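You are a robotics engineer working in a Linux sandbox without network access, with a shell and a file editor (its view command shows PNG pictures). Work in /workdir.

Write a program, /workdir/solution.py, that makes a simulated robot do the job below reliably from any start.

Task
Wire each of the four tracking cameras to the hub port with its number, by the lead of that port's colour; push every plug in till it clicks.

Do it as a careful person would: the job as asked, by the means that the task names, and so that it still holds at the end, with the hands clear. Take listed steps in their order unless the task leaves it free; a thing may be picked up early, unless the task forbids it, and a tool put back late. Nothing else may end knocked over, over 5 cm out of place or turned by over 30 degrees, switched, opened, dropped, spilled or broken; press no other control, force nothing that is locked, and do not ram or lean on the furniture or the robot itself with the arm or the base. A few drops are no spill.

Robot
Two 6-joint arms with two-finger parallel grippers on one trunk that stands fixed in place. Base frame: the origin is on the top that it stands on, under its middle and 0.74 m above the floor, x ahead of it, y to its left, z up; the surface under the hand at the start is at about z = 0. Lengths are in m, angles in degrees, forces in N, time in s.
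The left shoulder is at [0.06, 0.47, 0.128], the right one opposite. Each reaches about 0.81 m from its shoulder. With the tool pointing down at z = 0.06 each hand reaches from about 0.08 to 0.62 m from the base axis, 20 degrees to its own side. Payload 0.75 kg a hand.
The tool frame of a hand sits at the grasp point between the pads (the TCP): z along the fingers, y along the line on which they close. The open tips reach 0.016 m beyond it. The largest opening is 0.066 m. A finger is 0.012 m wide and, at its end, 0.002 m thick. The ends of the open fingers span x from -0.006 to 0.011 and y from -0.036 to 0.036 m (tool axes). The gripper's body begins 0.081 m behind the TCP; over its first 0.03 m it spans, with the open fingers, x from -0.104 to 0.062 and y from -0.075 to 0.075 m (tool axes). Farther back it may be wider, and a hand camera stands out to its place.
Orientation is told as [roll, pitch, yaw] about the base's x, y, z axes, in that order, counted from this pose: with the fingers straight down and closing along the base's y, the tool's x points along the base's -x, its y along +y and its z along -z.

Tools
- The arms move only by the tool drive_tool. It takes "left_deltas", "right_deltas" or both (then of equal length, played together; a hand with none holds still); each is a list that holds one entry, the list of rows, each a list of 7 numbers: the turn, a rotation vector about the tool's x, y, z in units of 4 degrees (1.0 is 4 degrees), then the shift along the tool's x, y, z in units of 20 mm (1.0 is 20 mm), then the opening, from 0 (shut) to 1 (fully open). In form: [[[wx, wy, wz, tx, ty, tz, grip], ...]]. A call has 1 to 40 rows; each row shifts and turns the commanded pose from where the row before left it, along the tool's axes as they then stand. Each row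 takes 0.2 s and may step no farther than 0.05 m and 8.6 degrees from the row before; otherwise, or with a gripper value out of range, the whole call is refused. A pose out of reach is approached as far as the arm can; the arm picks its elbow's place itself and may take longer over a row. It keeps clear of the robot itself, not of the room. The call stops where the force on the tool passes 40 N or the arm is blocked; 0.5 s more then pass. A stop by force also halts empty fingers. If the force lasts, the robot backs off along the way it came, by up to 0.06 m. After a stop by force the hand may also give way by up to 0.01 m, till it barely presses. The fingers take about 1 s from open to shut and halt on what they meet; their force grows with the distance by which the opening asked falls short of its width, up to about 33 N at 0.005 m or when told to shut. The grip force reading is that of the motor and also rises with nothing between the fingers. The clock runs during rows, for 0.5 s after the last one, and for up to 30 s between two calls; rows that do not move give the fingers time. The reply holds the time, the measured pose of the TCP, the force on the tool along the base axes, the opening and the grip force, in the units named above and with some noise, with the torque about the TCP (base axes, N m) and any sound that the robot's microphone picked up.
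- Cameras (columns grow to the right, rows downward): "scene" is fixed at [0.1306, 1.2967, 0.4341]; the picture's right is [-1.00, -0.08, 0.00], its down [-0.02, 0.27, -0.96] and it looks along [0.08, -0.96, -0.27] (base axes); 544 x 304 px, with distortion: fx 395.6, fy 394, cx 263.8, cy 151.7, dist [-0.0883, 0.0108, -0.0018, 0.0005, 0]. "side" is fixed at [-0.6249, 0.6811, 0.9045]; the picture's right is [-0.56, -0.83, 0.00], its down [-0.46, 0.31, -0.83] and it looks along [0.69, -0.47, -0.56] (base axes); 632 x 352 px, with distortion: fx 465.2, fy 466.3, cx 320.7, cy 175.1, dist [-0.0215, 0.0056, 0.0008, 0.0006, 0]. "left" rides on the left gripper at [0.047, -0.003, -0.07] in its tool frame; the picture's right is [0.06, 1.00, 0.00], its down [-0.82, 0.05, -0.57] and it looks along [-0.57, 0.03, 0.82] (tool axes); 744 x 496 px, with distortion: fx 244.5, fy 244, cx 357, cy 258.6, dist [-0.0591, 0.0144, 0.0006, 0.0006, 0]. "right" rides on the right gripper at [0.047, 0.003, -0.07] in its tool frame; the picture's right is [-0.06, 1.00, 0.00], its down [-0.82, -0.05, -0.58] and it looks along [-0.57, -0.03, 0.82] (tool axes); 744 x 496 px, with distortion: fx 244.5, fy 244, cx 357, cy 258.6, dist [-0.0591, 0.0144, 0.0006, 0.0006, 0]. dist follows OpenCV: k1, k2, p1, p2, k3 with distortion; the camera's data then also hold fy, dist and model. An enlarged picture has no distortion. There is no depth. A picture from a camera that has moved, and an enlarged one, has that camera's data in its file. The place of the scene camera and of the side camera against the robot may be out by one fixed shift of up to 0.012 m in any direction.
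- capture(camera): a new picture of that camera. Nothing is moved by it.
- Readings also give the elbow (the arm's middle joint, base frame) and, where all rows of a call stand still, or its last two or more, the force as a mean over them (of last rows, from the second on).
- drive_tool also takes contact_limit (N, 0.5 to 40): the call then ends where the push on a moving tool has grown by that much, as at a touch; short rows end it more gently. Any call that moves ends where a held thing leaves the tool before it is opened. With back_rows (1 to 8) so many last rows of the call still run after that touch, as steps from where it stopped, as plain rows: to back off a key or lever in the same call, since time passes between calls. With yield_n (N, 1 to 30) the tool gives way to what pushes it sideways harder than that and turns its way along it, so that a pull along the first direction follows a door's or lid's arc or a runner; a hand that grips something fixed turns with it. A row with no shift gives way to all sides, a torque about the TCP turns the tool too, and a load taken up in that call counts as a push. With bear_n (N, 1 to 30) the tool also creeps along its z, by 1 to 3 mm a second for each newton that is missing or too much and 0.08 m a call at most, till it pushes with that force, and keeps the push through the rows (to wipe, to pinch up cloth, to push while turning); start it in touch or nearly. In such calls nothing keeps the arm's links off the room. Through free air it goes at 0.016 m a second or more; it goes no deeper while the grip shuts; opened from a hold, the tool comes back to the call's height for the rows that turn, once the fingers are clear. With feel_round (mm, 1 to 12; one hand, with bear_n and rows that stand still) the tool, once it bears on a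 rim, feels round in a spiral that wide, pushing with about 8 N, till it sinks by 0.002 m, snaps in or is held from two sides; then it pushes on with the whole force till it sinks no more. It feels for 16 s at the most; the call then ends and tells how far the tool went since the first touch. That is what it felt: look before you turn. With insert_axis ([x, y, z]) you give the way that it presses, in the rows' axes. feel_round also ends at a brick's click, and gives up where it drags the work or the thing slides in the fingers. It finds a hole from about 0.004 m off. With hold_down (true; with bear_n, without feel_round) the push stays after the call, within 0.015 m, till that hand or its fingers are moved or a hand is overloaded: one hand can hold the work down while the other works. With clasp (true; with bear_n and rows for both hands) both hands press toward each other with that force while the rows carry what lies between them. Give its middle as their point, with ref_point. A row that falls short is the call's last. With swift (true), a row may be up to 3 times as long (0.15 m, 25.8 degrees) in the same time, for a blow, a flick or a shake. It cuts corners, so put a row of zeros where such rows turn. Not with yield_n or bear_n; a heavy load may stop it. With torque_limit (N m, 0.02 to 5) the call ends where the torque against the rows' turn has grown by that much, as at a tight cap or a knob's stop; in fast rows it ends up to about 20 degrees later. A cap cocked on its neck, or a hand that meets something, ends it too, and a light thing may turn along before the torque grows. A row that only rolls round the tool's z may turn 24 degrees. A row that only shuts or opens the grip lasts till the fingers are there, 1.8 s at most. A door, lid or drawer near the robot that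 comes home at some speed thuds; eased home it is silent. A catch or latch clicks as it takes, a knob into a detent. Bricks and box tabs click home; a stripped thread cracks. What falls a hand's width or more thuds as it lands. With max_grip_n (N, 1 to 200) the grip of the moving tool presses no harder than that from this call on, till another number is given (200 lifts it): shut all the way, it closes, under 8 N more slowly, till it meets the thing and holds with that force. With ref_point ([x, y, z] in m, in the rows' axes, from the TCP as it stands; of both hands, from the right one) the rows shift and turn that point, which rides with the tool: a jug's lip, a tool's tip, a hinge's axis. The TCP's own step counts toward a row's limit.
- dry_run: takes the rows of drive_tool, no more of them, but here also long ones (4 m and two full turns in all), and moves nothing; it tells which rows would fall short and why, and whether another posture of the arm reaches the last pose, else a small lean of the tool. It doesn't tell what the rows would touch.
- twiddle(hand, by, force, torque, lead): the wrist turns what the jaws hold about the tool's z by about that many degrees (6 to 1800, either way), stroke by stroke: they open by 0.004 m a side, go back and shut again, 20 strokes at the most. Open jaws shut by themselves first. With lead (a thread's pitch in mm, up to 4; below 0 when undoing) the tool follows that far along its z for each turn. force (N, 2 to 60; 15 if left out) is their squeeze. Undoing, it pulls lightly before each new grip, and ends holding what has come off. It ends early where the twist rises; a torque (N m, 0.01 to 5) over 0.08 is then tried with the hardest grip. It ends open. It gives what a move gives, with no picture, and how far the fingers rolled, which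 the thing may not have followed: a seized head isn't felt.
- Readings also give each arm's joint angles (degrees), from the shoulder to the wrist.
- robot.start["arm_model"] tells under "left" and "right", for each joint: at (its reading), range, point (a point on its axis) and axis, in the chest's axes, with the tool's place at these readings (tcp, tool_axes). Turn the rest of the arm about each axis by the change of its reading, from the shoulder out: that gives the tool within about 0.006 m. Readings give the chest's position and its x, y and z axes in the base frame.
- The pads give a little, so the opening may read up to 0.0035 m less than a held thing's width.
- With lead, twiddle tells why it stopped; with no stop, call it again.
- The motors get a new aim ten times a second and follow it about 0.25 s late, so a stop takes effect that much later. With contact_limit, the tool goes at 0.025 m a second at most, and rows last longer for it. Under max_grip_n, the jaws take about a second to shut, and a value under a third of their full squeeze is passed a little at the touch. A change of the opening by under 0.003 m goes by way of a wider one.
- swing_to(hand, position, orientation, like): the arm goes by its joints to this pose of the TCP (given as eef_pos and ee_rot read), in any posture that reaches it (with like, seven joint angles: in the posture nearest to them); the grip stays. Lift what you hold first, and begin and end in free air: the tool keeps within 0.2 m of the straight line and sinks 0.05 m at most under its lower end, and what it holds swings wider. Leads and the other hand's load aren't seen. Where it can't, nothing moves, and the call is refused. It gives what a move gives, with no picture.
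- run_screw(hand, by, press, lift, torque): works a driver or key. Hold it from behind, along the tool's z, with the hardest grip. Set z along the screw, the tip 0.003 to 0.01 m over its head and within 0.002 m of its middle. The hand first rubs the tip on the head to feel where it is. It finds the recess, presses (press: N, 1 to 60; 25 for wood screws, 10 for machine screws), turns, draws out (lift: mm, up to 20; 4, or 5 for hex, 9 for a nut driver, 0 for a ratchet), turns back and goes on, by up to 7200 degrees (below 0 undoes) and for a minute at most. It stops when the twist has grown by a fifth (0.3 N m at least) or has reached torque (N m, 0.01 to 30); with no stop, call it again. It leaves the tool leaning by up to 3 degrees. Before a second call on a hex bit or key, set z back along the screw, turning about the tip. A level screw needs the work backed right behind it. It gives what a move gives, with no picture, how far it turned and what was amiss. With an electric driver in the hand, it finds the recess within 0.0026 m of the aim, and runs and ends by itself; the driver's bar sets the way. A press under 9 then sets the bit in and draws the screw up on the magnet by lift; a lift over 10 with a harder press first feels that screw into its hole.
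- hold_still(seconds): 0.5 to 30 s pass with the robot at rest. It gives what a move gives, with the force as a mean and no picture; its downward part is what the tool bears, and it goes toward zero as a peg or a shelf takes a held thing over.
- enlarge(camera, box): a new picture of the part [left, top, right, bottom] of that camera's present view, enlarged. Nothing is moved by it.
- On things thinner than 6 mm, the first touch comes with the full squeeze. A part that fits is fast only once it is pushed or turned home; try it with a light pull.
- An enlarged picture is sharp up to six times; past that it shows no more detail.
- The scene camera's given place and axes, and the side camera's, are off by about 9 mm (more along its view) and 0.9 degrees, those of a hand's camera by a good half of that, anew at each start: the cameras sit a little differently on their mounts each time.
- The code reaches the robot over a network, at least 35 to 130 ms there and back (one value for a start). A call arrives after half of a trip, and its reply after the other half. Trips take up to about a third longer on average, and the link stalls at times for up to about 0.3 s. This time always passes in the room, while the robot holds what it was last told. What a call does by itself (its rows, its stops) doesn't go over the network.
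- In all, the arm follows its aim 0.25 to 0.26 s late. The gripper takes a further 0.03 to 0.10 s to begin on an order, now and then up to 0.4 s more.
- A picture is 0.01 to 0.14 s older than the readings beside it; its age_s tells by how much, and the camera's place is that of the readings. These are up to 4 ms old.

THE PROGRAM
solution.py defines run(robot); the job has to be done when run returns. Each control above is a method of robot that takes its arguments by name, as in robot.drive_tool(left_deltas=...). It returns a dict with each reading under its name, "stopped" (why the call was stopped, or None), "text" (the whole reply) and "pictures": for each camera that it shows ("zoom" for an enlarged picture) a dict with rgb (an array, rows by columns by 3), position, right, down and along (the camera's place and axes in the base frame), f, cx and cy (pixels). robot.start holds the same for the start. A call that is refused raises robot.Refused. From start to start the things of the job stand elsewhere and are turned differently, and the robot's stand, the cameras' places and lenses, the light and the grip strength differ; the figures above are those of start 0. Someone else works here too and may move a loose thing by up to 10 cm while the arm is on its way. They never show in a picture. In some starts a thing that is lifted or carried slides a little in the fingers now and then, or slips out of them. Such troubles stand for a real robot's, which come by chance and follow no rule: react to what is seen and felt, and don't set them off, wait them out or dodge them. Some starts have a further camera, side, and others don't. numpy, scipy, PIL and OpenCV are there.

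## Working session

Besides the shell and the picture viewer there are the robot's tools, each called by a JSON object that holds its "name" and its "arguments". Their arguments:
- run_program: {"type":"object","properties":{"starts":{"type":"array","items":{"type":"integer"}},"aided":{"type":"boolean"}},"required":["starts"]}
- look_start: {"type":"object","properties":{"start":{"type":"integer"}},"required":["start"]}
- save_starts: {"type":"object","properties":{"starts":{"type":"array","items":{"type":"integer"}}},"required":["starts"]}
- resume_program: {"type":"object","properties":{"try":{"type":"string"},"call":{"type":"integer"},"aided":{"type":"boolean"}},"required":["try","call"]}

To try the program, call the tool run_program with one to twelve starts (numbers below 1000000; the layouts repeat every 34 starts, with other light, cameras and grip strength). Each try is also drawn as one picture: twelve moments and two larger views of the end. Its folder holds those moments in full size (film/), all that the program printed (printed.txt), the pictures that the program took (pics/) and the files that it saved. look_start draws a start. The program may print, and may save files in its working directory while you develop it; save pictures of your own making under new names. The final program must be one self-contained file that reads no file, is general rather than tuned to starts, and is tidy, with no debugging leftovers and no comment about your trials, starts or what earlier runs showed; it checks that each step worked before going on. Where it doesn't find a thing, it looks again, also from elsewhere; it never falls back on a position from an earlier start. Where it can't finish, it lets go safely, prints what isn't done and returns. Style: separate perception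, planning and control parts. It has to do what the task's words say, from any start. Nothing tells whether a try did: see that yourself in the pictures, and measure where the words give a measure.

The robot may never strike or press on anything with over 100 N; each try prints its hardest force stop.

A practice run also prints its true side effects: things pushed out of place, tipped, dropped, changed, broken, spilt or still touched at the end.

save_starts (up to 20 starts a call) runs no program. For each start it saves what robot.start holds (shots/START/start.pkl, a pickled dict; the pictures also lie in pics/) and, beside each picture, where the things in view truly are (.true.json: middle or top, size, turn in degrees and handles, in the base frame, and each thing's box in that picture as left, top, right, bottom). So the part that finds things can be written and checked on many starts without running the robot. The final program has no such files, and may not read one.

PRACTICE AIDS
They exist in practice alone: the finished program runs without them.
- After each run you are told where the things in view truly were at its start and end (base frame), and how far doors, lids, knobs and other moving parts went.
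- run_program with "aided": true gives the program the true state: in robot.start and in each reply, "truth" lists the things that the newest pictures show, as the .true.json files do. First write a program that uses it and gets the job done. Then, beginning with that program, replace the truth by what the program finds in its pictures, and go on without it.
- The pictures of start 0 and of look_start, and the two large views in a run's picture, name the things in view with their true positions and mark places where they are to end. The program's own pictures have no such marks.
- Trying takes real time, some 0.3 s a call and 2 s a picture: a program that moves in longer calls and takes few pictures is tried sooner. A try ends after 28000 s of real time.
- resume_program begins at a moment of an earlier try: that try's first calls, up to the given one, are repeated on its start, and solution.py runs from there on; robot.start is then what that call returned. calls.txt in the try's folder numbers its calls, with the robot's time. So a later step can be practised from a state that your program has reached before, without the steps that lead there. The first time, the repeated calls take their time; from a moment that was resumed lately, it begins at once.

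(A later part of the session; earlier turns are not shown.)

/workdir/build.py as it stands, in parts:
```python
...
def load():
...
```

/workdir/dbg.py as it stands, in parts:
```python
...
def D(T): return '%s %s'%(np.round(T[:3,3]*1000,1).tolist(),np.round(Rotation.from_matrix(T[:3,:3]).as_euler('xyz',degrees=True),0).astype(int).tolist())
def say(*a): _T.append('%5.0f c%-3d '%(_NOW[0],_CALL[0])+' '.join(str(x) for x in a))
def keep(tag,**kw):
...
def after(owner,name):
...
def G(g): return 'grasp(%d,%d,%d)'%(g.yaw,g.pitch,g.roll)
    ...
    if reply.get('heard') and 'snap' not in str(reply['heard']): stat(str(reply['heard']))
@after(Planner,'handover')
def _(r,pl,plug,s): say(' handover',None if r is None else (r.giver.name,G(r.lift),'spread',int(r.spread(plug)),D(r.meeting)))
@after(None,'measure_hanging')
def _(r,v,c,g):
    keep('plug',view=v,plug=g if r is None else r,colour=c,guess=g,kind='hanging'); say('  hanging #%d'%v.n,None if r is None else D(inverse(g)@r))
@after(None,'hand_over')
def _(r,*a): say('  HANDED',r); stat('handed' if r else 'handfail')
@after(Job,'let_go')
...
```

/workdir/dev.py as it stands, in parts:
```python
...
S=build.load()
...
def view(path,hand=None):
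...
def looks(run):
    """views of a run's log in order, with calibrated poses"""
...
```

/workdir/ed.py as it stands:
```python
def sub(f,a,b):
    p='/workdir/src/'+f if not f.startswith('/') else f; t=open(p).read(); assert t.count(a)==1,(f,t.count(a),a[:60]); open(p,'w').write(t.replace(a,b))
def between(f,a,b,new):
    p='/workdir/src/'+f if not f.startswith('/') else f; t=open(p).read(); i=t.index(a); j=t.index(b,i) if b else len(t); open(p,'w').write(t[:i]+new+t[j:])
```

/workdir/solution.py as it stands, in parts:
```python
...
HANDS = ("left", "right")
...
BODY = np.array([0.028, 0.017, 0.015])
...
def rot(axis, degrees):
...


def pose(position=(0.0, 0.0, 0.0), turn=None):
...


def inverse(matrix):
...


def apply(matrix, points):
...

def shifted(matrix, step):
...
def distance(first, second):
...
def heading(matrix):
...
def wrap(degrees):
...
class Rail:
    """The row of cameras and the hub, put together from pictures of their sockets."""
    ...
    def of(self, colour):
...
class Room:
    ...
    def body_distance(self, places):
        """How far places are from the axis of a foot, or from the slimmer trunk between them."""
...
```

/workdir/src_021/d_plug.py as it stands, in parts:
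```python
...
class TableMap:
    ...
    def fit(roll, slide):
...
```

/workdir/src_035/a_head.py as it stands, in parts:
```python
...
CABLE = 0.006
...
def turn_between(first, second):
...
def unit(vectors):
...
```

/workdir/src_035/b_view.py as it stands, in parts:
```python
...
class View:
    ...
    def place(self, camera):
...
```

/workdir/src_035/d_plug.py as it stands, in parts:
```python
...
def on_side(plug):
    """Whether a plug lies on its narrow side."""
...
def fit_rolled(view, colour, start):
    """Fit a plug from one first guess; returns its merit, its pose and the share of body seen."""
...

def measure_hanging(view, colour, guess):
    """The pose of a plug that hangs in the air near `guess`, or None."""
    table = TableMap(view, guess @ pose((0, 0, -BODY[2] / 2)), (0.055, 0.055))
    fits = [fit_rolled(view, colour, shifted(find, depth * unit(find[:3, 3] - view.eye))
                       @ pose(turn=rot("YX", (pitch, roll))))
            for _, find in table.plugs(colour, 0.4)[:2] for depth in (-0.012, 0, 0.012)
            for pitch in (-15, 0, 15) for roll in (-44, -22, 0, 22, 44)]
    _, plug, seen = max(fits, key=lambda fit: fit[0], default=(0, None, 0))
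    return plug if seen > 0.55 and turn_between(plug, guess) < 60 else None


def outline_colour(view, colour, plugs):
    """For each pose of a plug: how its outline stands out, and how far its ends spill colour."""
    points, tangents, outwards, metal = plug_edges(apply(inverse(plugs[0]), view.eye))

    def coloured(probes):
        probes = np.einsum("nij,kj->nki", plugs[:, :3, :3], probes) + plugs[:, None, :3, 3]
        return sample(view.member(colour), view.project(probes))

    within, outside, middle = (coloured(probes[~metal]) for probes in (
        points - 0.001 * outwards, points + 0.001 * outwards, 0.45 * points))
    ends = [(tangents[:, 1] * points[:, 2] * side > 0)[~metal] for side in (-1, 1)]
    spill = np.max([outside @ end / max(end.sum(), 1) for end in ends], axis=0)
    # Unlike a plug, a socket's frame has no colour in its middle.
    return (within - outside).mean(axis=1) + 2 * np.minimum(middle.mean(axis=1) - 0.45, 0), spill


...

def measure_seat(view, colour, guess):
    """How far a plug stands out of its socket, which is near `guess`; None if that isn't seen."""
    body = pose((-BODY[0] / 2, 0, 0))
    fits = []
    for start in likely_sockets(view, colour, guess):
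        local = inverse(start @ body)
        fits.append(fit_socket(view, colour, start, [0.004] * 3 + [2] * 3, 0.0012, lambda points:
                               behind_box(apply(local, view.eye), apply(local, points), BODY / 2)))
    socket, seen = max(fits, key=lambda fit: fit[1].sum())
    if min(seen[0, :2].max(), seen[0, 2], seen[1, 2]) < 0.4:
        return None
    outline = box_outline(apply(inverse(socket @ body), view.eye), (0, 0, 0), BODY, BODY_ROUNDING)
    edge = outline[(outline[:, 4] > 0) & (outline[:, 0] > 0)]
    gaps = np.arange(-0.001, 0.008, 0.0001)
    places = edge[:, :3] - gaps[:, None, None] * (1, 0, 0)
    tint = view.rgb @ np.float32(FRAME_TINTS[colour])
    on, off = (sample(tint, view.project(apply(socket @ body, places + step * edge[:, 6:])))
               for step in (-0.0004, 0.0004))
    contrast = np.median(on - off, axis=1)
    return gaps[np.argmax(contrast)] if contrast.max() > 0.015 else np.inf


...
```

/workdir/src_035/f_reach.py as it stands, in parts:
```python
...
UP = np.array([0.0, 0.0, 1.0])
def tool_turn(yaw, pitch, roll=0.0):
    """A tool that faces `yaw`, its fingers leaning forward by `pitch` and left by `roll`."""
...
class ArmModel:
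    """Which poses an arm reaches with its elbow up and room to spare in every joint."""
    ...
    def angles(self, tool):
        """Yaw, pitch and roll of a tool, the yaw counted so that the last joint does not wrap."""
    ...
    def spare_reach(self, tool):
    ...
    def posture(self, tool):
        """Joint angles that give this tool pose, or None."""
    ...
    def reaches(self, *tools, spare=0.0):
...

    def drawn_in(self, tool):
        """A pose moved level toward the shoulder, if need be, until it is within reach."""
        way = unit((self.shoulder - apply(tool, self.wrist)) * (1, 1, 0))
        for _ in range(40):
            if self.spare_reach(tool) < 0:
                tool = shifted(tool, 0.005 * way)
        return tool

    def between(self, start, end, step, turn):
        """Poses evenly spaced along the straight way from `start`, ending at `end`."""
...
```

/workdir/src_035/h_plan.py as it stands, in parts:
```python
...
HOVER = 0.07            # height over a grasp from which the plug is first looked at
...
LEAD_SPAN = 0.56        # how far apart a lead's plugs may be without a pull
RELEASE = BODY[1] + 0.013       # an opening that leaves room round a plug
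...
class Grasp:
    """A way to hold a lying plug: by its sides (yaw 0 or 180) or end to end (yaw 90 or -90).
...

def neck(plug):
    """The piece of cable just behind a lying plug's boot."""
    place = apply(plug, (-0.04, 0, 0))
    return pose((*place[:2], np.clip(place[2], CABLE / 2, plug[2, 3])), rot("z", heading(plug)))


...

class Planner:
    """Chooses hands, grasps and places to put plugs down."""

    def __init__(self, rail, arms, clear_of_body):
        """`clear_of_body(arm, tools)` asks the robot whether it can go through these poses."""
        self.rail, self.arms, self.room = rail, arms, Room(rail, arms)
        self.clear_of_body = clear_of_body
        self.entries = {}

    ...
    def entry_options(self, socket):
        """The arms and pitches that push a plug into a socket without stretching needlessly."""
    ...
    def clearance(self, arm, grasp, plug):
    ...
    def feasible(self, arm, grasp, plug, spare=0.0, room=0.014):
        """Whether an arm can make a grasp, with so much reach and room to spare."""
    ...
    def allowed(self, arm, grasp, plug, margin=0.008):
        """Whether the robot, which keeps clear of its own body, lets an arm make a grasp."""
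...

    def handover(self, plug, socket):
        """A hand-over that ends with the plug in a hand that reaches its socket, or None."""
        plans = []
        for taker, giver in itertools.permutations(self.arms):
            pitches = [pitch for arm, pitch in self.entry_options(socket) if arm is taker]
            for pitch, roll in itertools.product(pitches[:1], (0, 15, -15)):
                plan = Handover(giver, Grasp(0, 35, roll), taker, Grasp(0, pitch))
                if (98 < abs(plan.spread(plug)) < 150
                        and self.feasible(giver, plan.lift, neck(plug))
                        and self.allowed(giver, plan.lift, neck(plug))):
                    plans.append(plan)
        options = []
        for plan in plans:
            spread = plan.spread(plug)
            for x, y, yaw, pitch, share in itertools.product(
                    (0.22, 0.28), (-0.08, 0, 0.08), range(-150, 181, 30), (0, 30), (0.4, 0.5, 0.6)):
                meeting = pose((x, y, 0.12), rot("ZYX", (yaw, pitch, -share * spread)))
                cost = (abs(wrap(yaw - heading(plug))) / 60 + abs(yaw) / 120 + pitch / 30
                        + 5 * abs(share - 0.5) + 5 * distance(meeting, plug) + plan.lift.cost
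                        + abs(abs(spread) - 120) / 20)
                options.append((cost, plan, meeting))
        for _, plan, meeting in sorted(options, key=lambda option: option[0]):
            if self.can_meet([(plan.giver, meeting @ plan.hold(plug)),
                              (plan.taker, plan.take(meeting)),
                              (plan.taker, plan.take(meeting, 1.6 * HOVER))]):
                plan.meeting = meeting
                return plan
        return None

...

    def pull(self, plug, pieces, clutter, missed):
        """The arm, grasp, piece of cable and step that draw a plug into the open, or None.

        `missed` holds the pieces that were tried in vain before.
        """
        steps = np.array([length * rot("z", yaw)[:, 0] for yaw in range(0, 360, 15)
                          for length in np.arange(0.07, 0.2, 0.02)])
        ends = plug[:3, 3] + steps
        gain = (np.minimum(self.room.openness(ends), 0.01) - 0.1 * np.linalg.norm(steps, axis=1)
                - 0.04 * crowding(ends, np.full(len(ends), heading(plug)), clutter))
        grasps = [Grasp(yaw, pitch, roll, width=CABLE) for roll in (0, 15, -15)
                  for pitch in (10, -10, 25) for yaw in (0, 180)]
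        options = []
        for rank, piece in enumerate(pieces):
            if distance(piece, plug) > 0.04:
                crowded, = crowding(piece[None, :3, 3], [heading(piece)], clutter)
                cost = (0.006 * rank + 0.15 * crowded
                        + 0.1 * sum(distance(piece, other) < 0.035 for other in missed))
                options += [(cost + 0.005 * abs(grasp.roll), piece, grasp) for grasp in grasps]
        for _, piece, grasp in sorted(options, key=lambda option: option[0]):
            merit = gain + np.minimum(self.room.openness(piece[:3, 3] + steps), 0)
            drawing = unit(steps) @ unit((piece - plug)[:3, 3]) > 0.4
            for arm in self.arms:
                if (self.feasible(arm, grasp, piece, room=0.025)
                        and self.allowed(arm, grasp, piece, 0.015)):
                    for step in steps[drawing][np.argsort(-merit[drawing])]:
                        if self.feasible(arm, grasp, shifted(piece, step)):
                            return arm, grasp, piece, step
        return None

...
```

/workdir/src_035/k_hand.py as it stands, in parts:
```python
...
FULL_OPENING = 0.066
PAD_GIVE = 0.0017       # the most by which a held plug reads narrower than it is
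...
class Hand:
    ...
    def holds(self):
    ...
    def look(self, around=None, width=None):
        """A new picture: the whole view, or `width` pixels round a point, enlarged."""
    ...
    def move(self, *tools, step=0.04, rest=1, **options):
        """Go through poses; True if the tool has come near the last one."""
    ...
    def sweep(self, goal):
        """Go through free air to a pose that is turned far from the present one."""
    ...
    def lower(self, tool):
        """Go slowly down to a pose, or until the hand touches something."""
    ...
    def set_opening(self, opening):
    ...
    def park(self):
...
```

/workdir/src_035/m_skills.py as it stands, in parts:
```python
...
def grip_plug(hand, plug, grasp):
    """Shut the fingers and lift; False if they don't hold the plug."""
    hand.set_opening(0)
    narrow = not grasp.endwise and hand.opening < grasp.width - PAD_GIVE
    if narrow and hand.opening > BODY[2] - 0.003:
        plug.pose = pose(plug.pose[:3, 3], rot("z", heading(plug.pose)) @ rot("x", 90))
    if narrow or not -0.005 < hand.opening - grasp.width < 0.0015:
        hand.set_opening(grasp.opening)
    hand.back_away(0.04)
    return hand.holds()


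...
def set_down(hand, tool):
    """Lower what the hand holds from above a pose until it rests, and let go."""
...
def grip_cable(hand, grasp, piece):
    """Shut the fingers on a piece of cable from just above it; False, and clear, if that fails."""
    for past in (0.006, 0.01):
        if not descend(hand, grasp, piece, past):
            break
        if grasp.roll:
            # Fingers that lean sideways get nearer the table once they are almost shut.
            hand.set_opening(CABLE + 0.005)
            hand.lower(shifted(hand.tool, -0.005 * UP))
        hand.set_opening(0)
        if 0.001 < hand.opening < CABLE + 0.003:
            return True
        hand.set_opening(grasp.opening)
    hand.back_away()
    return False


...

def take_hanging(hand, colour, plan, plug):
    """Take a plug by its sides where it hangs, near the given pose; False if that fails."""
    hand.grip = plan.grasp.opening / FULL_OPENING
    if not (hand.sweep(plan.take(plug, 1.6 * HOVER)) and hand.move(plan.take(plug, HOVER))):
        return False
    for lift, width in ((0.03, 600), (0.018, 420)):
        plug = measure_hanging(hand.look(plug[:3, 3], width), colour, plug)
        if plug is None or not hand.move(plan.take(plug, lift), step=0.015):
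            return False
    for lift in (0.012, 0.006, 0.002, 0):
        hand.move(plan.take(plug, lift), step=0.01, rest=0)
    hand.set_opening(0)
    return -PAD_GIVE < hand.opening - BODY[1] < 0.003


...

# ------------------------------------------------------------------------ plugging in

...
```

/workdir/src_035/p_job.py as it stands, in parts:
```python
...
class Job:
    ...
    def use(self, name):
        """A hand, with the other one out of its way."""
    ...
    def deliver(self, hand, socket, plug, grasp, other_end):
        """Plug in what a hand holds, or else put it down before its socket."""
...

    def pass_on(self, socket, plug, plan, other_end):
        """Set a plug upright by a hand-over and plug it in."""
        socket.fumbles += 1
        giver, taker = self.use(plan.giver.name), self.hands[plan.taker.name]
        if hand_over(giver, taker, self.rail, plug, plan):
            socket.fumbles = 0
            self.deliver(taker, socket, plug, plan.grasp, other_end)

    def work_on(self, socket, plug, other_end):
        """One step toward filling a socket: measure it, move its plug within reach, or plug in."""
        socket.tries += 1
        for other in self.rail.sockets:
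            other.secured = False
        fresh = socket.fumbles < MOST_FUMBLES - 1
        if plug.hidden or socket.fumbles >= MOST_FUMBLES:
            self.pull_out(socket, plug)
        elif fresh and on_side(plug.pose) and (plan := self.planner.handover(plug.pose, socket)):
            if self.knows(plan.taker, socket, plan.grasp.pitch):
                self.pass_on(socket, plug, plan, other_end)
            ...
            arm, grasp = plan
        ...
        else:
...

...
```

```bash
cd /workdir && cat > e36.py <<'EOF'
from ed import *
between('h_plan.py','def neck(plug):','class Planner:','''class FrontGrasp(Grasp):
    """A way to hold a plug that lies on its side by the front of its body, leaving the rest free."""

    def __init__(self, yaw, pitch):
        super().__init__(yaw, pitch, width=BODY[2])

    def tool(self, plug, lift=0.0, shallow=False):
        front = plug @ pose((0.0115, 0, 0), rot("x", -90 * np.sign(plug[2, 1])))
        return super().tool(front, lift, shallow)


class Handover:
    """A way to set upright a plug that its lead's twist keeps on its side.

    One arm lifts it and leans over; the other takes it by its sides in the air, at `meeting`.
    `side` is the side of the upright plug that the giver is on: 1 for the left, -1 for the right.
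    """

    def __init__(self, giver, lift, taker, grasp, side, meeting):
        self.giver, self.lift, self.taker, self.grasp = giver, lift, taker, grasp
        self.meeting = meeting
        lying = pose(turn=rot("x", 90 * side))
        self.hold = inverse(lying) @ lift.tool(lying)

    def take(self, plug, lift=0.0):
        return shifted(plug, -0.001 * plug[:3, 0]) @ self.grasp.tool(np.eye(4), lift)


''')
between('h_plan.py','    def handover(self','    def pull(self','''    def handover(self, plug, socket, other_end):
        """A hand-over that ends with the plug in a hand that reaches its socket, or None."""
        plans = []
        for taker, giver in itertools.permutations(self.arms):
            grasps = [Grasp(0, pitch) for arm, pitch in self.entry_options(socket) if arm is taker]
            lifts = (FrontGrasp(*angles) for angles in ((180, 28), (180, 15), (0, -22)) if grasps)
            lift = next((lift for lift in lifts if self.feasible(giver, lift, plug)
                         and self.allowed(giver, lift, plug)), None)
            if lift is not None:
                plans += [Handover(giver, lift, taker, grasps[0], side,
                                   pose((x, y, 0.11), rot("ZX", (yaw, side * roll))))
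                          for x, y, yaw, side, roll in itertools.product(
                              (0.2, 0.26, 0.32), (-0.12, -0.04, 0.04, 0.12), range(-150, 181, 30),
                              (1, -1), (30, 45, 60))]

        def cost(plan):
            yaw = heading(plan.meeting)
            pull = 0 if other_end is None else np.linalg.norm(plan.meeting[:3, 3] - other_end)
            return (abs(wrap(yaw - heading(plug))) / 60 + abs(yaw) / 120
                    + 5 * distance(plan.meeting, plug) + 50 * max(pull - LEAD_SPAN + 0.06, 0))

        return next(filter(self.can_meet, sorted(plans, key=cost)), None)

    def can_meet(self, plan):
        """Whether both arms reach a meeting with ease and without crossing."""
        poses = [(plan.giver, plan.meeting @ plan.hold), (plan.taker, plan.take(plan.meeting)),
                 (plan.taker, plan.take(plan.meeting, 1.6 * HOVER))]
        wrists = {arm.name: apply(tool, arm.wrist) for arm, tool in poses}
        if (wrists["left"][1] < wrists["right"][1] + 0.04
                or self.room.body_distance(np.array([*wrists.values()])).min() < 0.16
                or any(arm.spare_reach(tool) < 0.03 for arm, tool in poses)):
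            return False
        return (all(arm.at_ease(tool) for arm, tool in poses)
                and all(self.room.clearance(arm.name, tool, RELEASE) > 0.025
                        for arm, tool in poses))

''')
sub('f_reach.py','''    def drawn_in(self, tool):''','''    def at_ease(self, tool):
        """Whether the wrist could still turn a good deal every way from this pose."""
        joints = self.posture(tool)
        return (joints is not None and 40 < joints[5] < self.limits[5, 1] - 16
                and np.abs(joints[[4, 6]]).max() < 150)

    def drawn_in(self, tool):''')
EOF
python3 e36.py && python3 mk.py && cat > t36.py <<'EOF'
import pickle,time,numpy as np,solution as S
from solution import *
st=pickle.load(open('shots/60/start.pkl','rb'))
arms=[ArmModel(st,n) for n in HANDS]
socks=[('green',.433),('red',.30),('red',.17),('yellow',.123),('green',.06),('blue',-.009),('blue',-.146),('yellow',-.27)]
for X in (0.36,0.47):
  rail=Rail([(np.array([.2,0,.2]),[(c,pose((X,y,.03))) for c,y in socks])])
  pl=Planner(rail,arms,lambda a,t:True)
  for s in (rail.of('yellow')[0],rail.of('yellow')[1]):
    for y in (-0.1,0.1):
      for yaw in (-140,-90,-30,0,60,120,180):
        p=pose((0.2,y,0.0085),rot('ZX',(yaw,90)))
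        t=time.time(); h=pl.handover(p,s,None)
        if h is None: print(X,s.rough[1,3],y,yaw,None,round(time.time()-t,1)); continue
        print(X,s.rough[1,3],y,yaw,h.giver.name,h.lift.yaw,h.lift.pitch,np.round(h.meeting[:3,3],2),np.round(Rotation.from_matrix(h.meeting[:3,:3]).as_euler('ZYX',degrees=True)),np.round(h.giver.posture(h.meeting@h.hold)).astype(int),np.round(h.taker.posture(h.take(h.meeting))).astype(int),round(time.time()-t,1))
EOF
python3 t36.py | cut -c1-170 | awk 'NR<=28 || NR%3==0'
```

```text
0.36 -0.27 -0.1 -140 None 0.0
0.36 -0.27 -0.1 -90 None 0.0
0.36 -0.27 -0.1 -30 None 0.0
0.36 -0.27 -0.1 0 None 0.0
0.36 -0.27 -0.1 60 left 180 28 [ 0.2  -0.12  0.11] [30.  0. 60.] [  67   30    0   76   34   46 -109] [ 48  -8   0 147 107  40 -59] 0.2
0.36 -0.27 -0.1 120 left 180 28 [ 0.2  -0.12  0.11] [ 90.  -0. -60.] [ 64  39   0  60  40  70 -29] [ 96   0   0 138 -86  56  55] 0.2
0.36 -0.27 -0.1 180 left 180 28 [ 0.2  -0.12  0.11] [ 90.  -0. -60.] [ 64  39   0  60  40  70 -29] [ 96   0   0 138 -86  56  55] 0.4
0.36 -0.27 0.1 -140 left 180 28 [0.26 0.12 0.11] [150.   0. -30.] [ 40  -3   0 142 103  44 -60] [  63   35    0   67   30   51 -107] 0.3
0.36 -0.27 0.1 -90 left 180 28 [ 0.2  -0.12  0.11] [30.  0. 60.] [  67   30    0   76   34   46 -109] [ 48  -8   0 147 107  40 -59] 0.4
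0.36 -0.27 0.1 -30 left 180 28 [ 0.2  -0.12  0.11] [30.  0. 60.] [  67   30    0   76   34   46 -109] [ 48  -8   0 147 107  40 -59] 0.4
0.36 -0.27 0.1 0 left 180 28 [ 0.2  -0.12  0.11] [30.  0. 60.] [  67   30    0   76   34   46 -109] [ 48  -8   0 147 107  40 -59] 0.4
0.36 -0.27 0.1 60 left 180 28 [ 0.2  -0.12  0.11] [30.  0. 60.] [  67   30    0   76   34   46 -109] [ 48  -8   0 147 107  40 -59] 0.5
0.36 -0.27 0.1 120 left 180 15 [0.2  0.12 0.11] [150.   0. -30.] [ 44  -5   0 142  90  49 -47] [  70   30    0   75   29   45 -102] 0.4
0.36 -0.27 0.1 180 left 180 28 [0.26 0.12 0.11] [150.   0. -30.] [ 40  -3   0 142 103  44 -60] [  63   35    0   67   30   51 -107] 0.3
0.36 0.123 -0.1 -140 right 180 28 [ 0.26 -0.12  0.11] [-150.    0.   30.] [ 40  -3   0 142 103  44 -60] [  63   35    0   67   30   51 -107] 0.3
0.36 0.123 -0.1 -90 right 180 28 [0.26 0.04 0.11] [-90.   0. -30.] [ 85  21   0 107 -88  46  43] [ 49  22   0  88  40  73 -48] 0.3
0.36 0.123 -0.1 -30 right 180 28 [0.2  0.12 0.11] [-30.   0. -60.] [  67   30    0   76   34   46 -109] [ 48  -8   0 147 107  40 -59] 0.4
0.36 0.123 -0.1 0 right 180 28 [0.2  0.12 0.11] [-30.   0. -60.] [  67   30    0   76   34   46 -109] [ 48  -8   0 147 107  40 -59] 0.4
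0.36 0.123 -0.1 60 right 0 -22 [0.2  0.12 0.11] [-30.   0. -60.] [70 30  0 75 25 44 81] [ 48  -8   0 147 107  40 -59] 0.7
0.36 0.123 -0.1 120 right 180 28 [ 0.26 -0.12  0.11] [-150.    0.   30.] [ 40  -3   0 142 103  44 -60] [  63   35    0   67   30   51 -107] 0.6
0.36 0.123 -0.1 180 right 180 28 [ 0.26 -0.12  0.11] [-150.    0.   30.] [ 40  -3   0 142 103  44 -60] [  63   35    0   67   30   51 -107] 0.3
0.36 0.123 0.1 -140 right 180 28 [0.2  0.12 0.11] [-90.  -0.  60.] [ 64  39   0  60  40  70 -29] [ 96   0   0 138 -86  56  55] 0.3
0.36 0.123 0.1 -90 right 180 28 [0.2  0.12 0.11] [-90.  -0.  60.] [ 64  39   0  60  40  70 -29] [ 96   0   0 138 -86  56  55] 0.2
0.36 0.123 0.1 -30 right 180 28 [0.2  0.12 0.11] [-30.   0. -60.] [  67   30    0   76   34   46 -109] [ 48  -8   0 147 107  40 -59] 0.2
0.36 0.123 0.1 0 None 0.0
0.36 0.123 0.1 60 None 0.0
0.36 0.123 0.1 120 None 0.0
0.36 0.123 0.1 180 right 180 28 [0.2  0.12 0.11] [-90.  -0.  60.] [ 64  39   0  60  40  70 -29] [ 96   0   0 138 -86  56  55] 0.5
0.47 -0.27 -0.1 -90 None 0.0
0.47 -0.27 -0.1 60 left 180 28 [ 0.2  -0.12  0.11] [30.  0. 60.] [  67   30    0   76   34   46 -109] [ 48  -8   0 147 107  40 -59] 0.2
0.47 -0.27 0.1 -140 left 180 28 [0.26 0.12 0.11] [150.   0. -30.] [ 40  -3   0 142 103  44 -60] [  63   35    0   67   30   51 -107] 0.4
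0.47 -0.27 0.1 0 left 180 28 [ 0.32 -0.04  0.11] [30.  0. 60.] [  50   29    0   78   41   56 -126] [ 42  14   0 117  93  43 -46] 0.4
0.47 -0.27 0.1 180 left 180 28 [0.26 0.12 0.11] [150.   0. -30.] [ 40  -3   0 142 103  44 -60] [  63   35    0   67   30   51 -107] 0.2
0.47 0.123 -0.1 -30 right 180 28 [0.32 0.04 0.11] [-30.   0. -60.] [  50   29    0   78   41   56 -126] [ 42  14   0 117  93  43 -46] 0.4
0.47 0.123 -0.1 120 right 180 28 [ 0.26 -0.12  0.11] [-150.    0.   30.] [ 40  -3   0 142 103  44 -60] [  63   35    0   67   30   51 -107] 0.5
0.47 0.123 0.1 -90 right 180 28 [0.2  0.12 0.11] [-90.  -0.  60.] [ 64  39   0  60  40  70 -29] [ 96   0   0 138 -86  56  55] 0.2
0.47 0.123 0.1 60 None 0.0
```

```bash
cd /workdir && cat > e37.py <<'EOF'
from ed import *
sub('h_plan.py','''            yaw = heading(plan.meeting)
            pull = 0 if other_end is None else np.linalg.norm(plan.meeting[:3, 3] - other_end)
            return (abs(wrap(yaw - heading(plug))) / 60 + abs(yaw) / 120
                    + 5 * distance(plan.meeting, plug) + 50 * max(pull - LEAD_SPAN + 0.06, 0))
''','''            turn = (plan.giver.angles(plan.meeting @ plan.hold)
                    - plan.giver.angles(plan.lift.tool(plug)))[0]
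            pull = 0 if other_end is None else np.linalg.norm(plan.meeting[:3, 3] - other_end)
            return (abs(turn) / 120 + abs(heading(plug) + turn) / 120
                    + 5 * distance(plan.meeting, plug) + 50 * max(pull - LEAD_SPAN + 0.06, 0))
''')
between('m_skills.py','def take_hanging(','# ------------------------------------------------------------------------ plugging in','''def take_offered(hand, colour, plan, plug):
    """Take a plug from the other hand, near the given pose; False if that fails."""
    hand.grip = plan.grasp.opening / FULL_OPENING
    if not (hand.sweep(plan.take(plug, 1.6 * HOVER)) and hand.move(plan.take(plug, HOVER))):
        return False
    for lift, width in ((0.035, 420), (0.02, 320), (0.02, 300)):
        plug = measure_offered(hand.look(plug[:3, 3], width), colour, plug)
        if (plug is None or not hand.arm.reaches(plan.take(plug))
                or not hand.move(plan.take(plug, lift), step=0.015)):
            return False
    for lift in (0.012, 0.006, 0.002, 0):
        hand.move(plan.take(plug, lift), step=0.01, rest=0)
    hand.set_opening(0)
    return -PAD_GIVE < hand.opening - BODY[1] < 0.003


def hand_over(giver, taker, colour, plan):
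    """Pass a plug that the giver has just lifted; False, with the plug put back, if that fails."""
    lifted = giver.tool
    giver.move(shifted(lifted, 0.04 * UP), step=0.025)
    passed = (giver.sweep(plan.meeting @ plan.hold) and giver.move(plan.meeting @ plan.hold)
              and giver.holds()
              and take_offered(taker, colour, plan, giver.tool @ inverse(plan.hold)))
    leaving = giver if passed else taker
    leaving.set_opening(RELEASE)
    leaving.move(leaving.tool @ pose((0, 0, -0.07)), step=0.02, rest=0)
    leaving.park()
    if passed:
        taker.sweep(taker.arm.drawn_in(pose(taker.tool[:3, 3], tool_turn(0, plan.grasp.pitch))))
    else:
        giver.sweep(lifted)
    return passed


''')
between('p_job.py','    def pass_on(','    def work_on(','''    def pass_on(self, socket, plug, plan, other_end):
        """Set a plug upright by a hand-over and plug it in."""
        giver, taker = self.use(plan.giver.name), self.hands[plan.taker.name]
        if self.take(giver, socket, plug, plan.lift, 0.008):
            if hand_over(giver, taker, plug.colour, plan):
                self.deliver(taker, socket, plug, plan.grasp, other_end)
            else:
                set_down(giver, plan.lift.tool(plug.pose))

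''')
sub('p_job.py','''        elif fresh and on_side(plug.pose) and (plan := self.planner.handover(plug.pose, socket)):''','''        elif fresh and (plan := self.planner.handover(plug.pose, socket, other_end)):''')
sub('h_plan.py','''        plans = []
        for taker, giver in''','''        if not on_side(plug):
            return None
        plans = []
        for taker, giver in''')
between('d_plug.py','def measure_hanging(','def outline_colour(','')
sub('d_plug.py','def measure_seat(','''def measure_offered(view, colour, guess):
    """The pose of a plug that the other hand holds by its front, near `guess`; or None."""
    side = np.arange(-0.024, 0.0241, 0.0015)
    ray = unit(guess[:3, 3] - view.eye)
    tries = np.array([shifted(guess @ pose((x, y, 0)), depth * ray)
                      for x in side for y in side for depth in (-0.012, 0, 0.012)])
    starts = tries[np.argsort(-outline_colour(view, colour, tries)[0])[:8]]
    fits = [fit_rolled(view, colour, start) for start in (guess, *starts)]
    _, plug, seen = max(fits, key=lambda fit: fit[0])
    return plug if seen > 0.35 and turn_between(plug, guess) < 35 else None


def measure_seat(''')
between('m_skills.py','''        if grasp.roll:
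            # Fingers that lean''','''        hand.set_opening(0)
        if 0.001 <''','''        if grasp.roll:
            # Fingers that lean sideways get nearer the table once they are almost shut.
            hand.set_opening(CABLE + 0.005)
            hand.lower(shifted(hand.tool, -0.005 * UP))
''')
between('/workdir/dbg.py',"@after(Planner,'handover')","@after(None,'hand_over')",'''@after(Planner,'handover')
def _(r,pl,plug,*a):
    if on_side(plug): say(' handover',None if r is None else (r.giver.name,G(r.lift),D(r.meeting)))
@after(None,'measure_offered')
def _(r,v,c,g):
    keep('plug',view=v,plug=g if r is None else r,colour=c,guess=g,kind='offered'); say('  offered #%d'%v.n,None if r is None else D(inverse(g)@r))
''')
EOF
python3 e37.py && python3 mkres.py 033_start60 r0,r1,y1,g0,g1,b0,b1 y 8
```

```text
[('red', [0.363, 0.17, 0.022]), ('red', [0.352, 0.306, 0.017]), ('yellow', [0.384, -0.275, 0.04]), ('yellow', [0.3625, 0.1055, 0.0245]), ('green', [0.362, 0.038, 0.028]), ('green', [0.34, 0.433, 0.013]), ('blue', [0.377, -0.146, 0.033]), ('blue', [0.366, -0.009, 0.029])]
```

{"name": "resume_program", "arguments": {"try": "033_start60", "call": 532}}

```text
start 60: the program ran to its end; ended at 829 s after 78 calls; force stops 0; side effects: none; picture: runs/036_start60/film.png
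truly, at the start (base frame, m): blue lead middle [0.091, -0.017, 0.003]; blue plug middle [0.104, 0.304, 0.008], turned -2.0 degrees; blue plug middle [0.078, -0.339, 0.008], turned 178.0 degrees; red lead middle [0.211, 0.177, 0.003]; red plug middle [0.23, 0.498, 0.008], turned -3.0 degrees; red plug middle [0.194, -0.144, 0.008], turned 177.0 degrees; green lead middle [0.31, -0.041, 0.003]; green plug middle [0.325, 0.28, 0.008], turned -3.0 degrees; green plug middle [0.297, -0.362, 0.008], turned 177.0 degrees; yellow lead middle [0.268, 0.068, 0.003]; yellow plug middle [0.289, 0.389, 0.008], turned -4.0 degrees; yellow plug middle [0.245, -0.252, 0.008], turned 176.0 degrees
truly, at the end (base frame, m): blue lead middle [0.201, -0.046, 0.013]; blue plug middle [0.36, -0.004, 0.034], turned -93.0 degrees; blue plug middle [0.361, -0.145, 0.034], turned -90.0 degrees; red lead middle [0.2, 0.227, 0.015]; red plug middle [0.361, 0.285, 0.034], turned -90.0 degrees; red plug middle [0.361, 0.145, 0.035], turned -89.0 degrees; green lead middle [0.22, 0.211, 0.012]; green plug middle [0.361, 0.415, 0.034], turned -89.0 degrees; green plug middle [0.361, 0.045, 0.034], turned -91.0 degrees; yellow lead middle [0.331, -0.105, 0.014]; yellow plug middle [0.361, 0.095, 0.034], turned -90.0 degrees; yellow plug middle [0.361, -0.275, 0.034], turned 90.0 degrees
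{'search': 1, 'take': 2, 'handed': 1, 'in': 1, 'letgo': 1}
```

```bash
cd /workdir && cut -c1-170 runs/036_start60/trace.txt | head -60; cat show.py
```

```text
  702 c4   calib left True [-0.4, -1.1, 2.3] [0, 0, 0]
  708 c7   calib right True [-1.9, 4.8, -3.2] [0, 0, 0]
  710 c9     loose #2 []
  712 c11    loose #3 []
  716 c13    loose #4 []
  721 c16    loose #5 []
  724 c18    loose #6 [('y', 0.84, 149, -33, -153)]
  724 c18  SEARCHED []
  724 c18  TASK yellow socket y -275 plug [149.6, -33.6, 7.5] [0, 0, -153] gap 219 tries 0 
  727 c20   shift ('left', 'grasp(0,25,0)', '[200.0, -40.0, 7.5] [0, 0, -50]')
  727 c20   take left grasp(0,25,0) clear 58
  734 c22    loose #7 [('y', 1.0, 149, -16, -143)]
  734 c22    lying #7 yellow [154.4, -14.6, 14.5] [85, -2, -145] 0.79
  734 c22  TASK yellow socket y -275 plug [154.4, -14.6, 14.5] [85, -2, -145] gap 213 tries 1 
  734 c23   handover ('left', 'grasp(180,15,0)', '[260.0, -40.0, 110.0] [-30, 0, 150]')
  744 c26    sockets #8 [('y', 378, -274, 34)]
  744 c27  TASK yellow socket y -275 plug [154.4, -14.6, 14.5] [85, -2, -145] gap 213 tries 1 
  747 c29   handover ('left', 'grasp(180,15,0)', '[260.0, -40.0, 110.0] [-30, 0, 150]')
  747 c29   take left grasp(180,15,0) clear 18
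  752 c31    loose #10 [('y', 0.94, 153, -10, -143)]
  752 c31    lying #10 yellow [156.8, -7.8, 4.7] [86, 5, -143] 0.84
  754 c34    loose #11 [('y', 0.92, 161, -5, -142)]
  754 c34    lying #11 yellow [160.5, -6.3, 4.9] [88, -3, -142] 0.8
  758 c37    closed in True [0.9, -0.2, -0.6]
  759 c38    shut 0.0143
  779 c46    offered #13 [11.7, 16.9, -9.5] [-9, 19, 0]
  782 c48    offered #14 [-0.7, -5.3, 1.9] [4, -6, -2]
  784 c50    offered #15 [-0.1, 0.7, 2.1] [-1, -1, 0]
  791 c56    shut 0.016
  806 c60    HANDED True
  810 c63    held #16 change [2.7, -0.0, 1.3] [0, -2, 1]
  810 c63    msock #16 [-0.3, 2.6, 0.0]
  810 c63    sight True off [-52.0, -1.7, 1.1] sock [377.5, -271.7, 34.6] [-2, 0, 4] held [-3.3, -0.0, 13.8] [-179, -23, 179]
  812 c65    msock #17 [-0.4, -1.0, -0.3]
  812 c65    sight True off [-34.5, -3.7, -3.9] sock [377.1, -272.7, 34.4] [-2, 0, 4] held [-3.3, -0.0, 13.8] [-179, -23, 179]
  814 c67    msock #18 [0.1, -1.2, -0.1]
  814 c67    sight True off [-16.5, 0.5, -0.5] sock [377.3, -274.0, 34.4] [-2, 0, 4] held [-3.3, -0.0, 13.8] [-179, -23, 179]
  820 c74    enter True 7 [-6.0, 0.3, 1.0] [-2.4, -1.1, 0.5] [0.5, -0.7, -0.0] [3.2, -0.1, -0.6] [5.2, -0.6, -0.6]
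  824 c75      ! right the right tool went since the first touch: [0.0057, 0.0002, -0.0006] | heard: snap | stopped in row 2 (right hand): it sank and bears again, or is 
  824 c75    bear 16 1 [2.0, 2.6, 3.3] spare 271
  824 c75    home True [13.5, -0.7, -1.4]
  826 c78    sockets #19 []
  829 c79  LET GO
from dev import *
import sys
run=sys.argv[1]; sel=eval(sys.argv[2]) if len(sys.argv)>2 else None
log,get=looks(run)
ims={}
for tag,kw in log:
    if 'view' not in kw: continue
    n=kw['view']['n']
    if sel is not None and n not in sel: continue
    if n not in ims:
        v=get(kw['view']); ims[n]=(v,bgr(v,0.7))
    v,im=ims[n]; v.place(kw['view']['pose'])
    if tag=='plug':
        p=kw['plug']; pts,_,_,_=S.plug_edges(S.apply(S.inverse(p),v.eye)); dots(im,v.project(S.apply(p,pts)),(255,0,255),0.8)
    if tag=='socket':
        dots(im,v.project(S.apply(kw['socket'],S.socket_edges()[0])),(0,255,255),0.8)
cols=int(sys.argv[3]) if len(sys.argv)>3 else 3
sc=float(sys.argv[4]) if len(sys.argv)>4 else 0.8
mont([cv2.resize(ims[n][1],(744,496)) for n in sorted(ims)],'v/a.png',cols,sc,['%d %s'%(n,ims[n][0].file.split('/')[-1]) for n in sorted(ims)])
```

```bash
cd /workdir && python3 show.py runs/036_start60 '[11,12,13,14,15,16]' 3 0.75
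```

```text
(no output)
```

View /workdir/v/a.png

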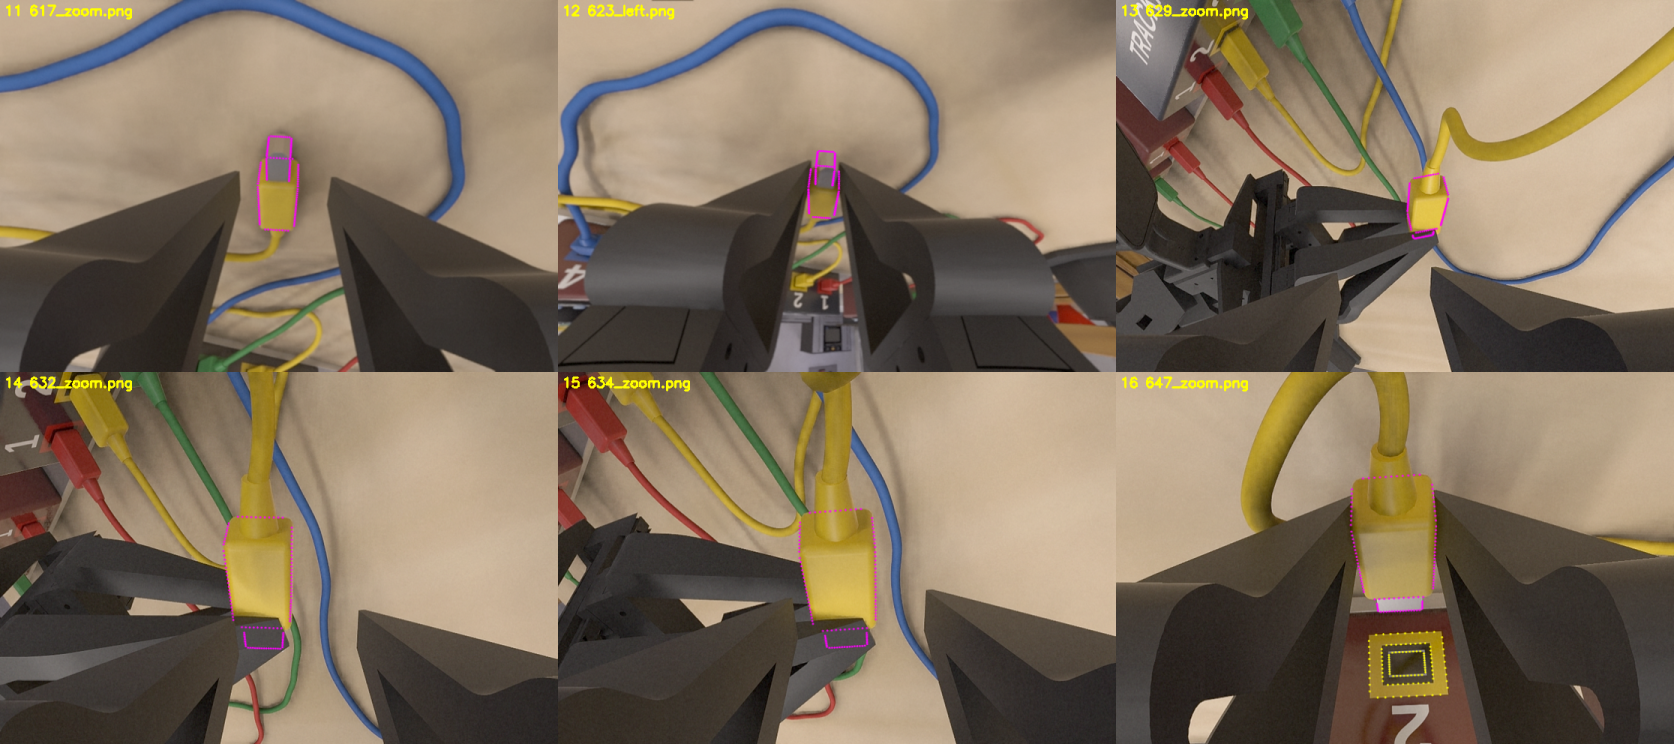

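```bash
cd /workdir && cat > e38.py <<'EOF'
from ed import *
between('d_plug.py','def measure_offered(','def measure_seat(','''def measure_offered(view, colour, guess, slack):
    """The pose of a plug that the other hand holds, within `slack` of `guess`; or None."""
    steps, ray = np.arange(-slack, slack + 1e-4, 0.0015), unit(guess[:3, 3] - view.eye)
    starts = [guess]
    for depth in (-0.6 * slack, 0, 0.6 * slack):
        tries = np.array([shifted(guess @ pose((x, y, 0)), depth * ray)
                          for x in steps for y in steps])
        starts += list(tries[np.argsort(-outline_colour(view, colour, tries)[0])[:3]])
    fits = (fit_rolled(view, colour, start) for start in starts)
    _, plug, seen = max(fits, key=lambda fit: fit[0])
    return plug if seen > 0.35 and turn_between(plug, guess) < 35 else None


''')
sub('m_skills.py','''    for lift, width in ((0.035, 420), (0.02, 320), (0.02, 300)):
        plug = measure_offered(hand.look(plug[:3, 3], width), colour, plug)
''','''    for slack, width, lift in ((0.036, 480, 0.035), (0.018, 320, 0.02), (0.009, 300, 0.02)):
        plug = measure_offered(hand.look(plug[:3, 3], width), colour, plug, slack)
''')
sub('/workdir/dbg.py','''def _(r,v,c,g):
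    keep('plug',view=v,plug=g if r is None else r,colour=c,guess=g,kind='offered')''','''def _(r,v,c,g,sl):
    keep('plug',view=v,plug=g if r is None else r,colour=c,guess=g,kind='offered')''')
EOF
python3 e38.py && python3 mk.py dbg.py && awk 'length>100' src/*.py; cat > t38.py <<'EOF'
from dev import *
import time
log,get=looks('runs/036_start60')
sl=iter((0.036,0.018,0.009))
for tag,kw in log:
    if tag=='plug' and kw['kind']=='offered':
        v=get(kw['view']); v.place(kw['view']['pose']); t=time.time()
        r=S.measure_offered(v,'yellow',kw['guess'],next(sl)); print(S.D(S.inverse(kw['guess'])@r),S.D(S.inverse(kw['guess'])@kw['plug']),time.time()-t)
EOF
cat dev.py | head -20; python3 t38.py
```

```text
    """A way to hold a plug that lies on its side by the front of its body, leaving the rest free."""
import build,json,cv2,pickle,glob,time,numpy as np
from mont import mont
np.set_printoptions(precision=4,suppress=True,linewidth=200)
S=build.load()
def pic(path):
    path=path.replace('.png','')
    d={k:(np.array(v) if isinstance(v,list) else v) for k,v in json.load(open(path+'.json')).items()}
    d['rgb']=cv2.imread(path+'.png')[...,::-1].copy(); return d
def view(path,hand=None):
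    import os
    d=os.path.dirname(path); p=pic(path)
    if hand is None:
        hand='left' if 'left' in path else 'right' if 'right' in path else None
    if hand is None:
        hand='left' if False else 'right'
    if not os.path.exists(f'{d}/000_{hand}.json'): d='/workdir/shots/%s/pics'%d.split('start')[1].split('/')[0]
    return S.View(p,S.white_balance(pic(f'{d}/000_{hand}')))
def bgr(v,g=1.0): return (np.clip(v.rgb[...,::-1],0,1)**g*255).astype(np.uint8).copy()
def dots(im,uv,c=(0,255,255),r=1):
    for u in np.asarray(uv).reshape(-1,2): cv2.circle(im,(int(u[0]*8),int(u[1]*8)),int(r*8),c,-1,cv2.LINE_AA,3)Traceback (most recent call last):
  File "/workdir/t38.py", line 8, in <module>
    r=S.measure_offered(v,'yellow',kw['guess'],next(sl)); print(S.D(S.inverse(kw['guess'])@r),S.D(S.inverse(kw['guess'])@kw['plug']),time.time()-t)
                                                                ^^^
AttributeError: module 'sol' has no attribute 'D'
```

```bash
cd /workdir && python3 - <<'EOF'
from ed import *
sub('h_plan.py','"""A way to hold a plug that lies on its side by the front of its body, leaving the rest free."""','"""A way to hold a plug that lies on its side by its body\'s front, leaving the rest free."""')
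EOF
sed -i 's/S\.D(/D(/g; 2a D=lambda T:(np.round(T[:3,3]*1000,1).tolist(),np.round(S.turn_vector(T[:3,:3])).tolist())' t38.py && python3 t38.py && python3 mk.py dbg.py
```

```text
([11.7, 16.9, -9.6], [-9.0, 19.0, 2.0]) ([11.7, 16.9, -9.5], [-9.0, 19.0, 2.0]) 1.6081056594848633
([-0.5, -5.3, 1.7], [4.0, -6.0, -2.0]) ([-0.7, -5.3, 1.9], [4.0, -6.0, -2.0]) 1.2200531959533691
([-0.1, 0.7, 2.1], [-0.0, -1.0, 0.0]) ([-0.1, 0.7, 2.1], [-0.0, -1.0, 0.0]) 0.98504638671875
```

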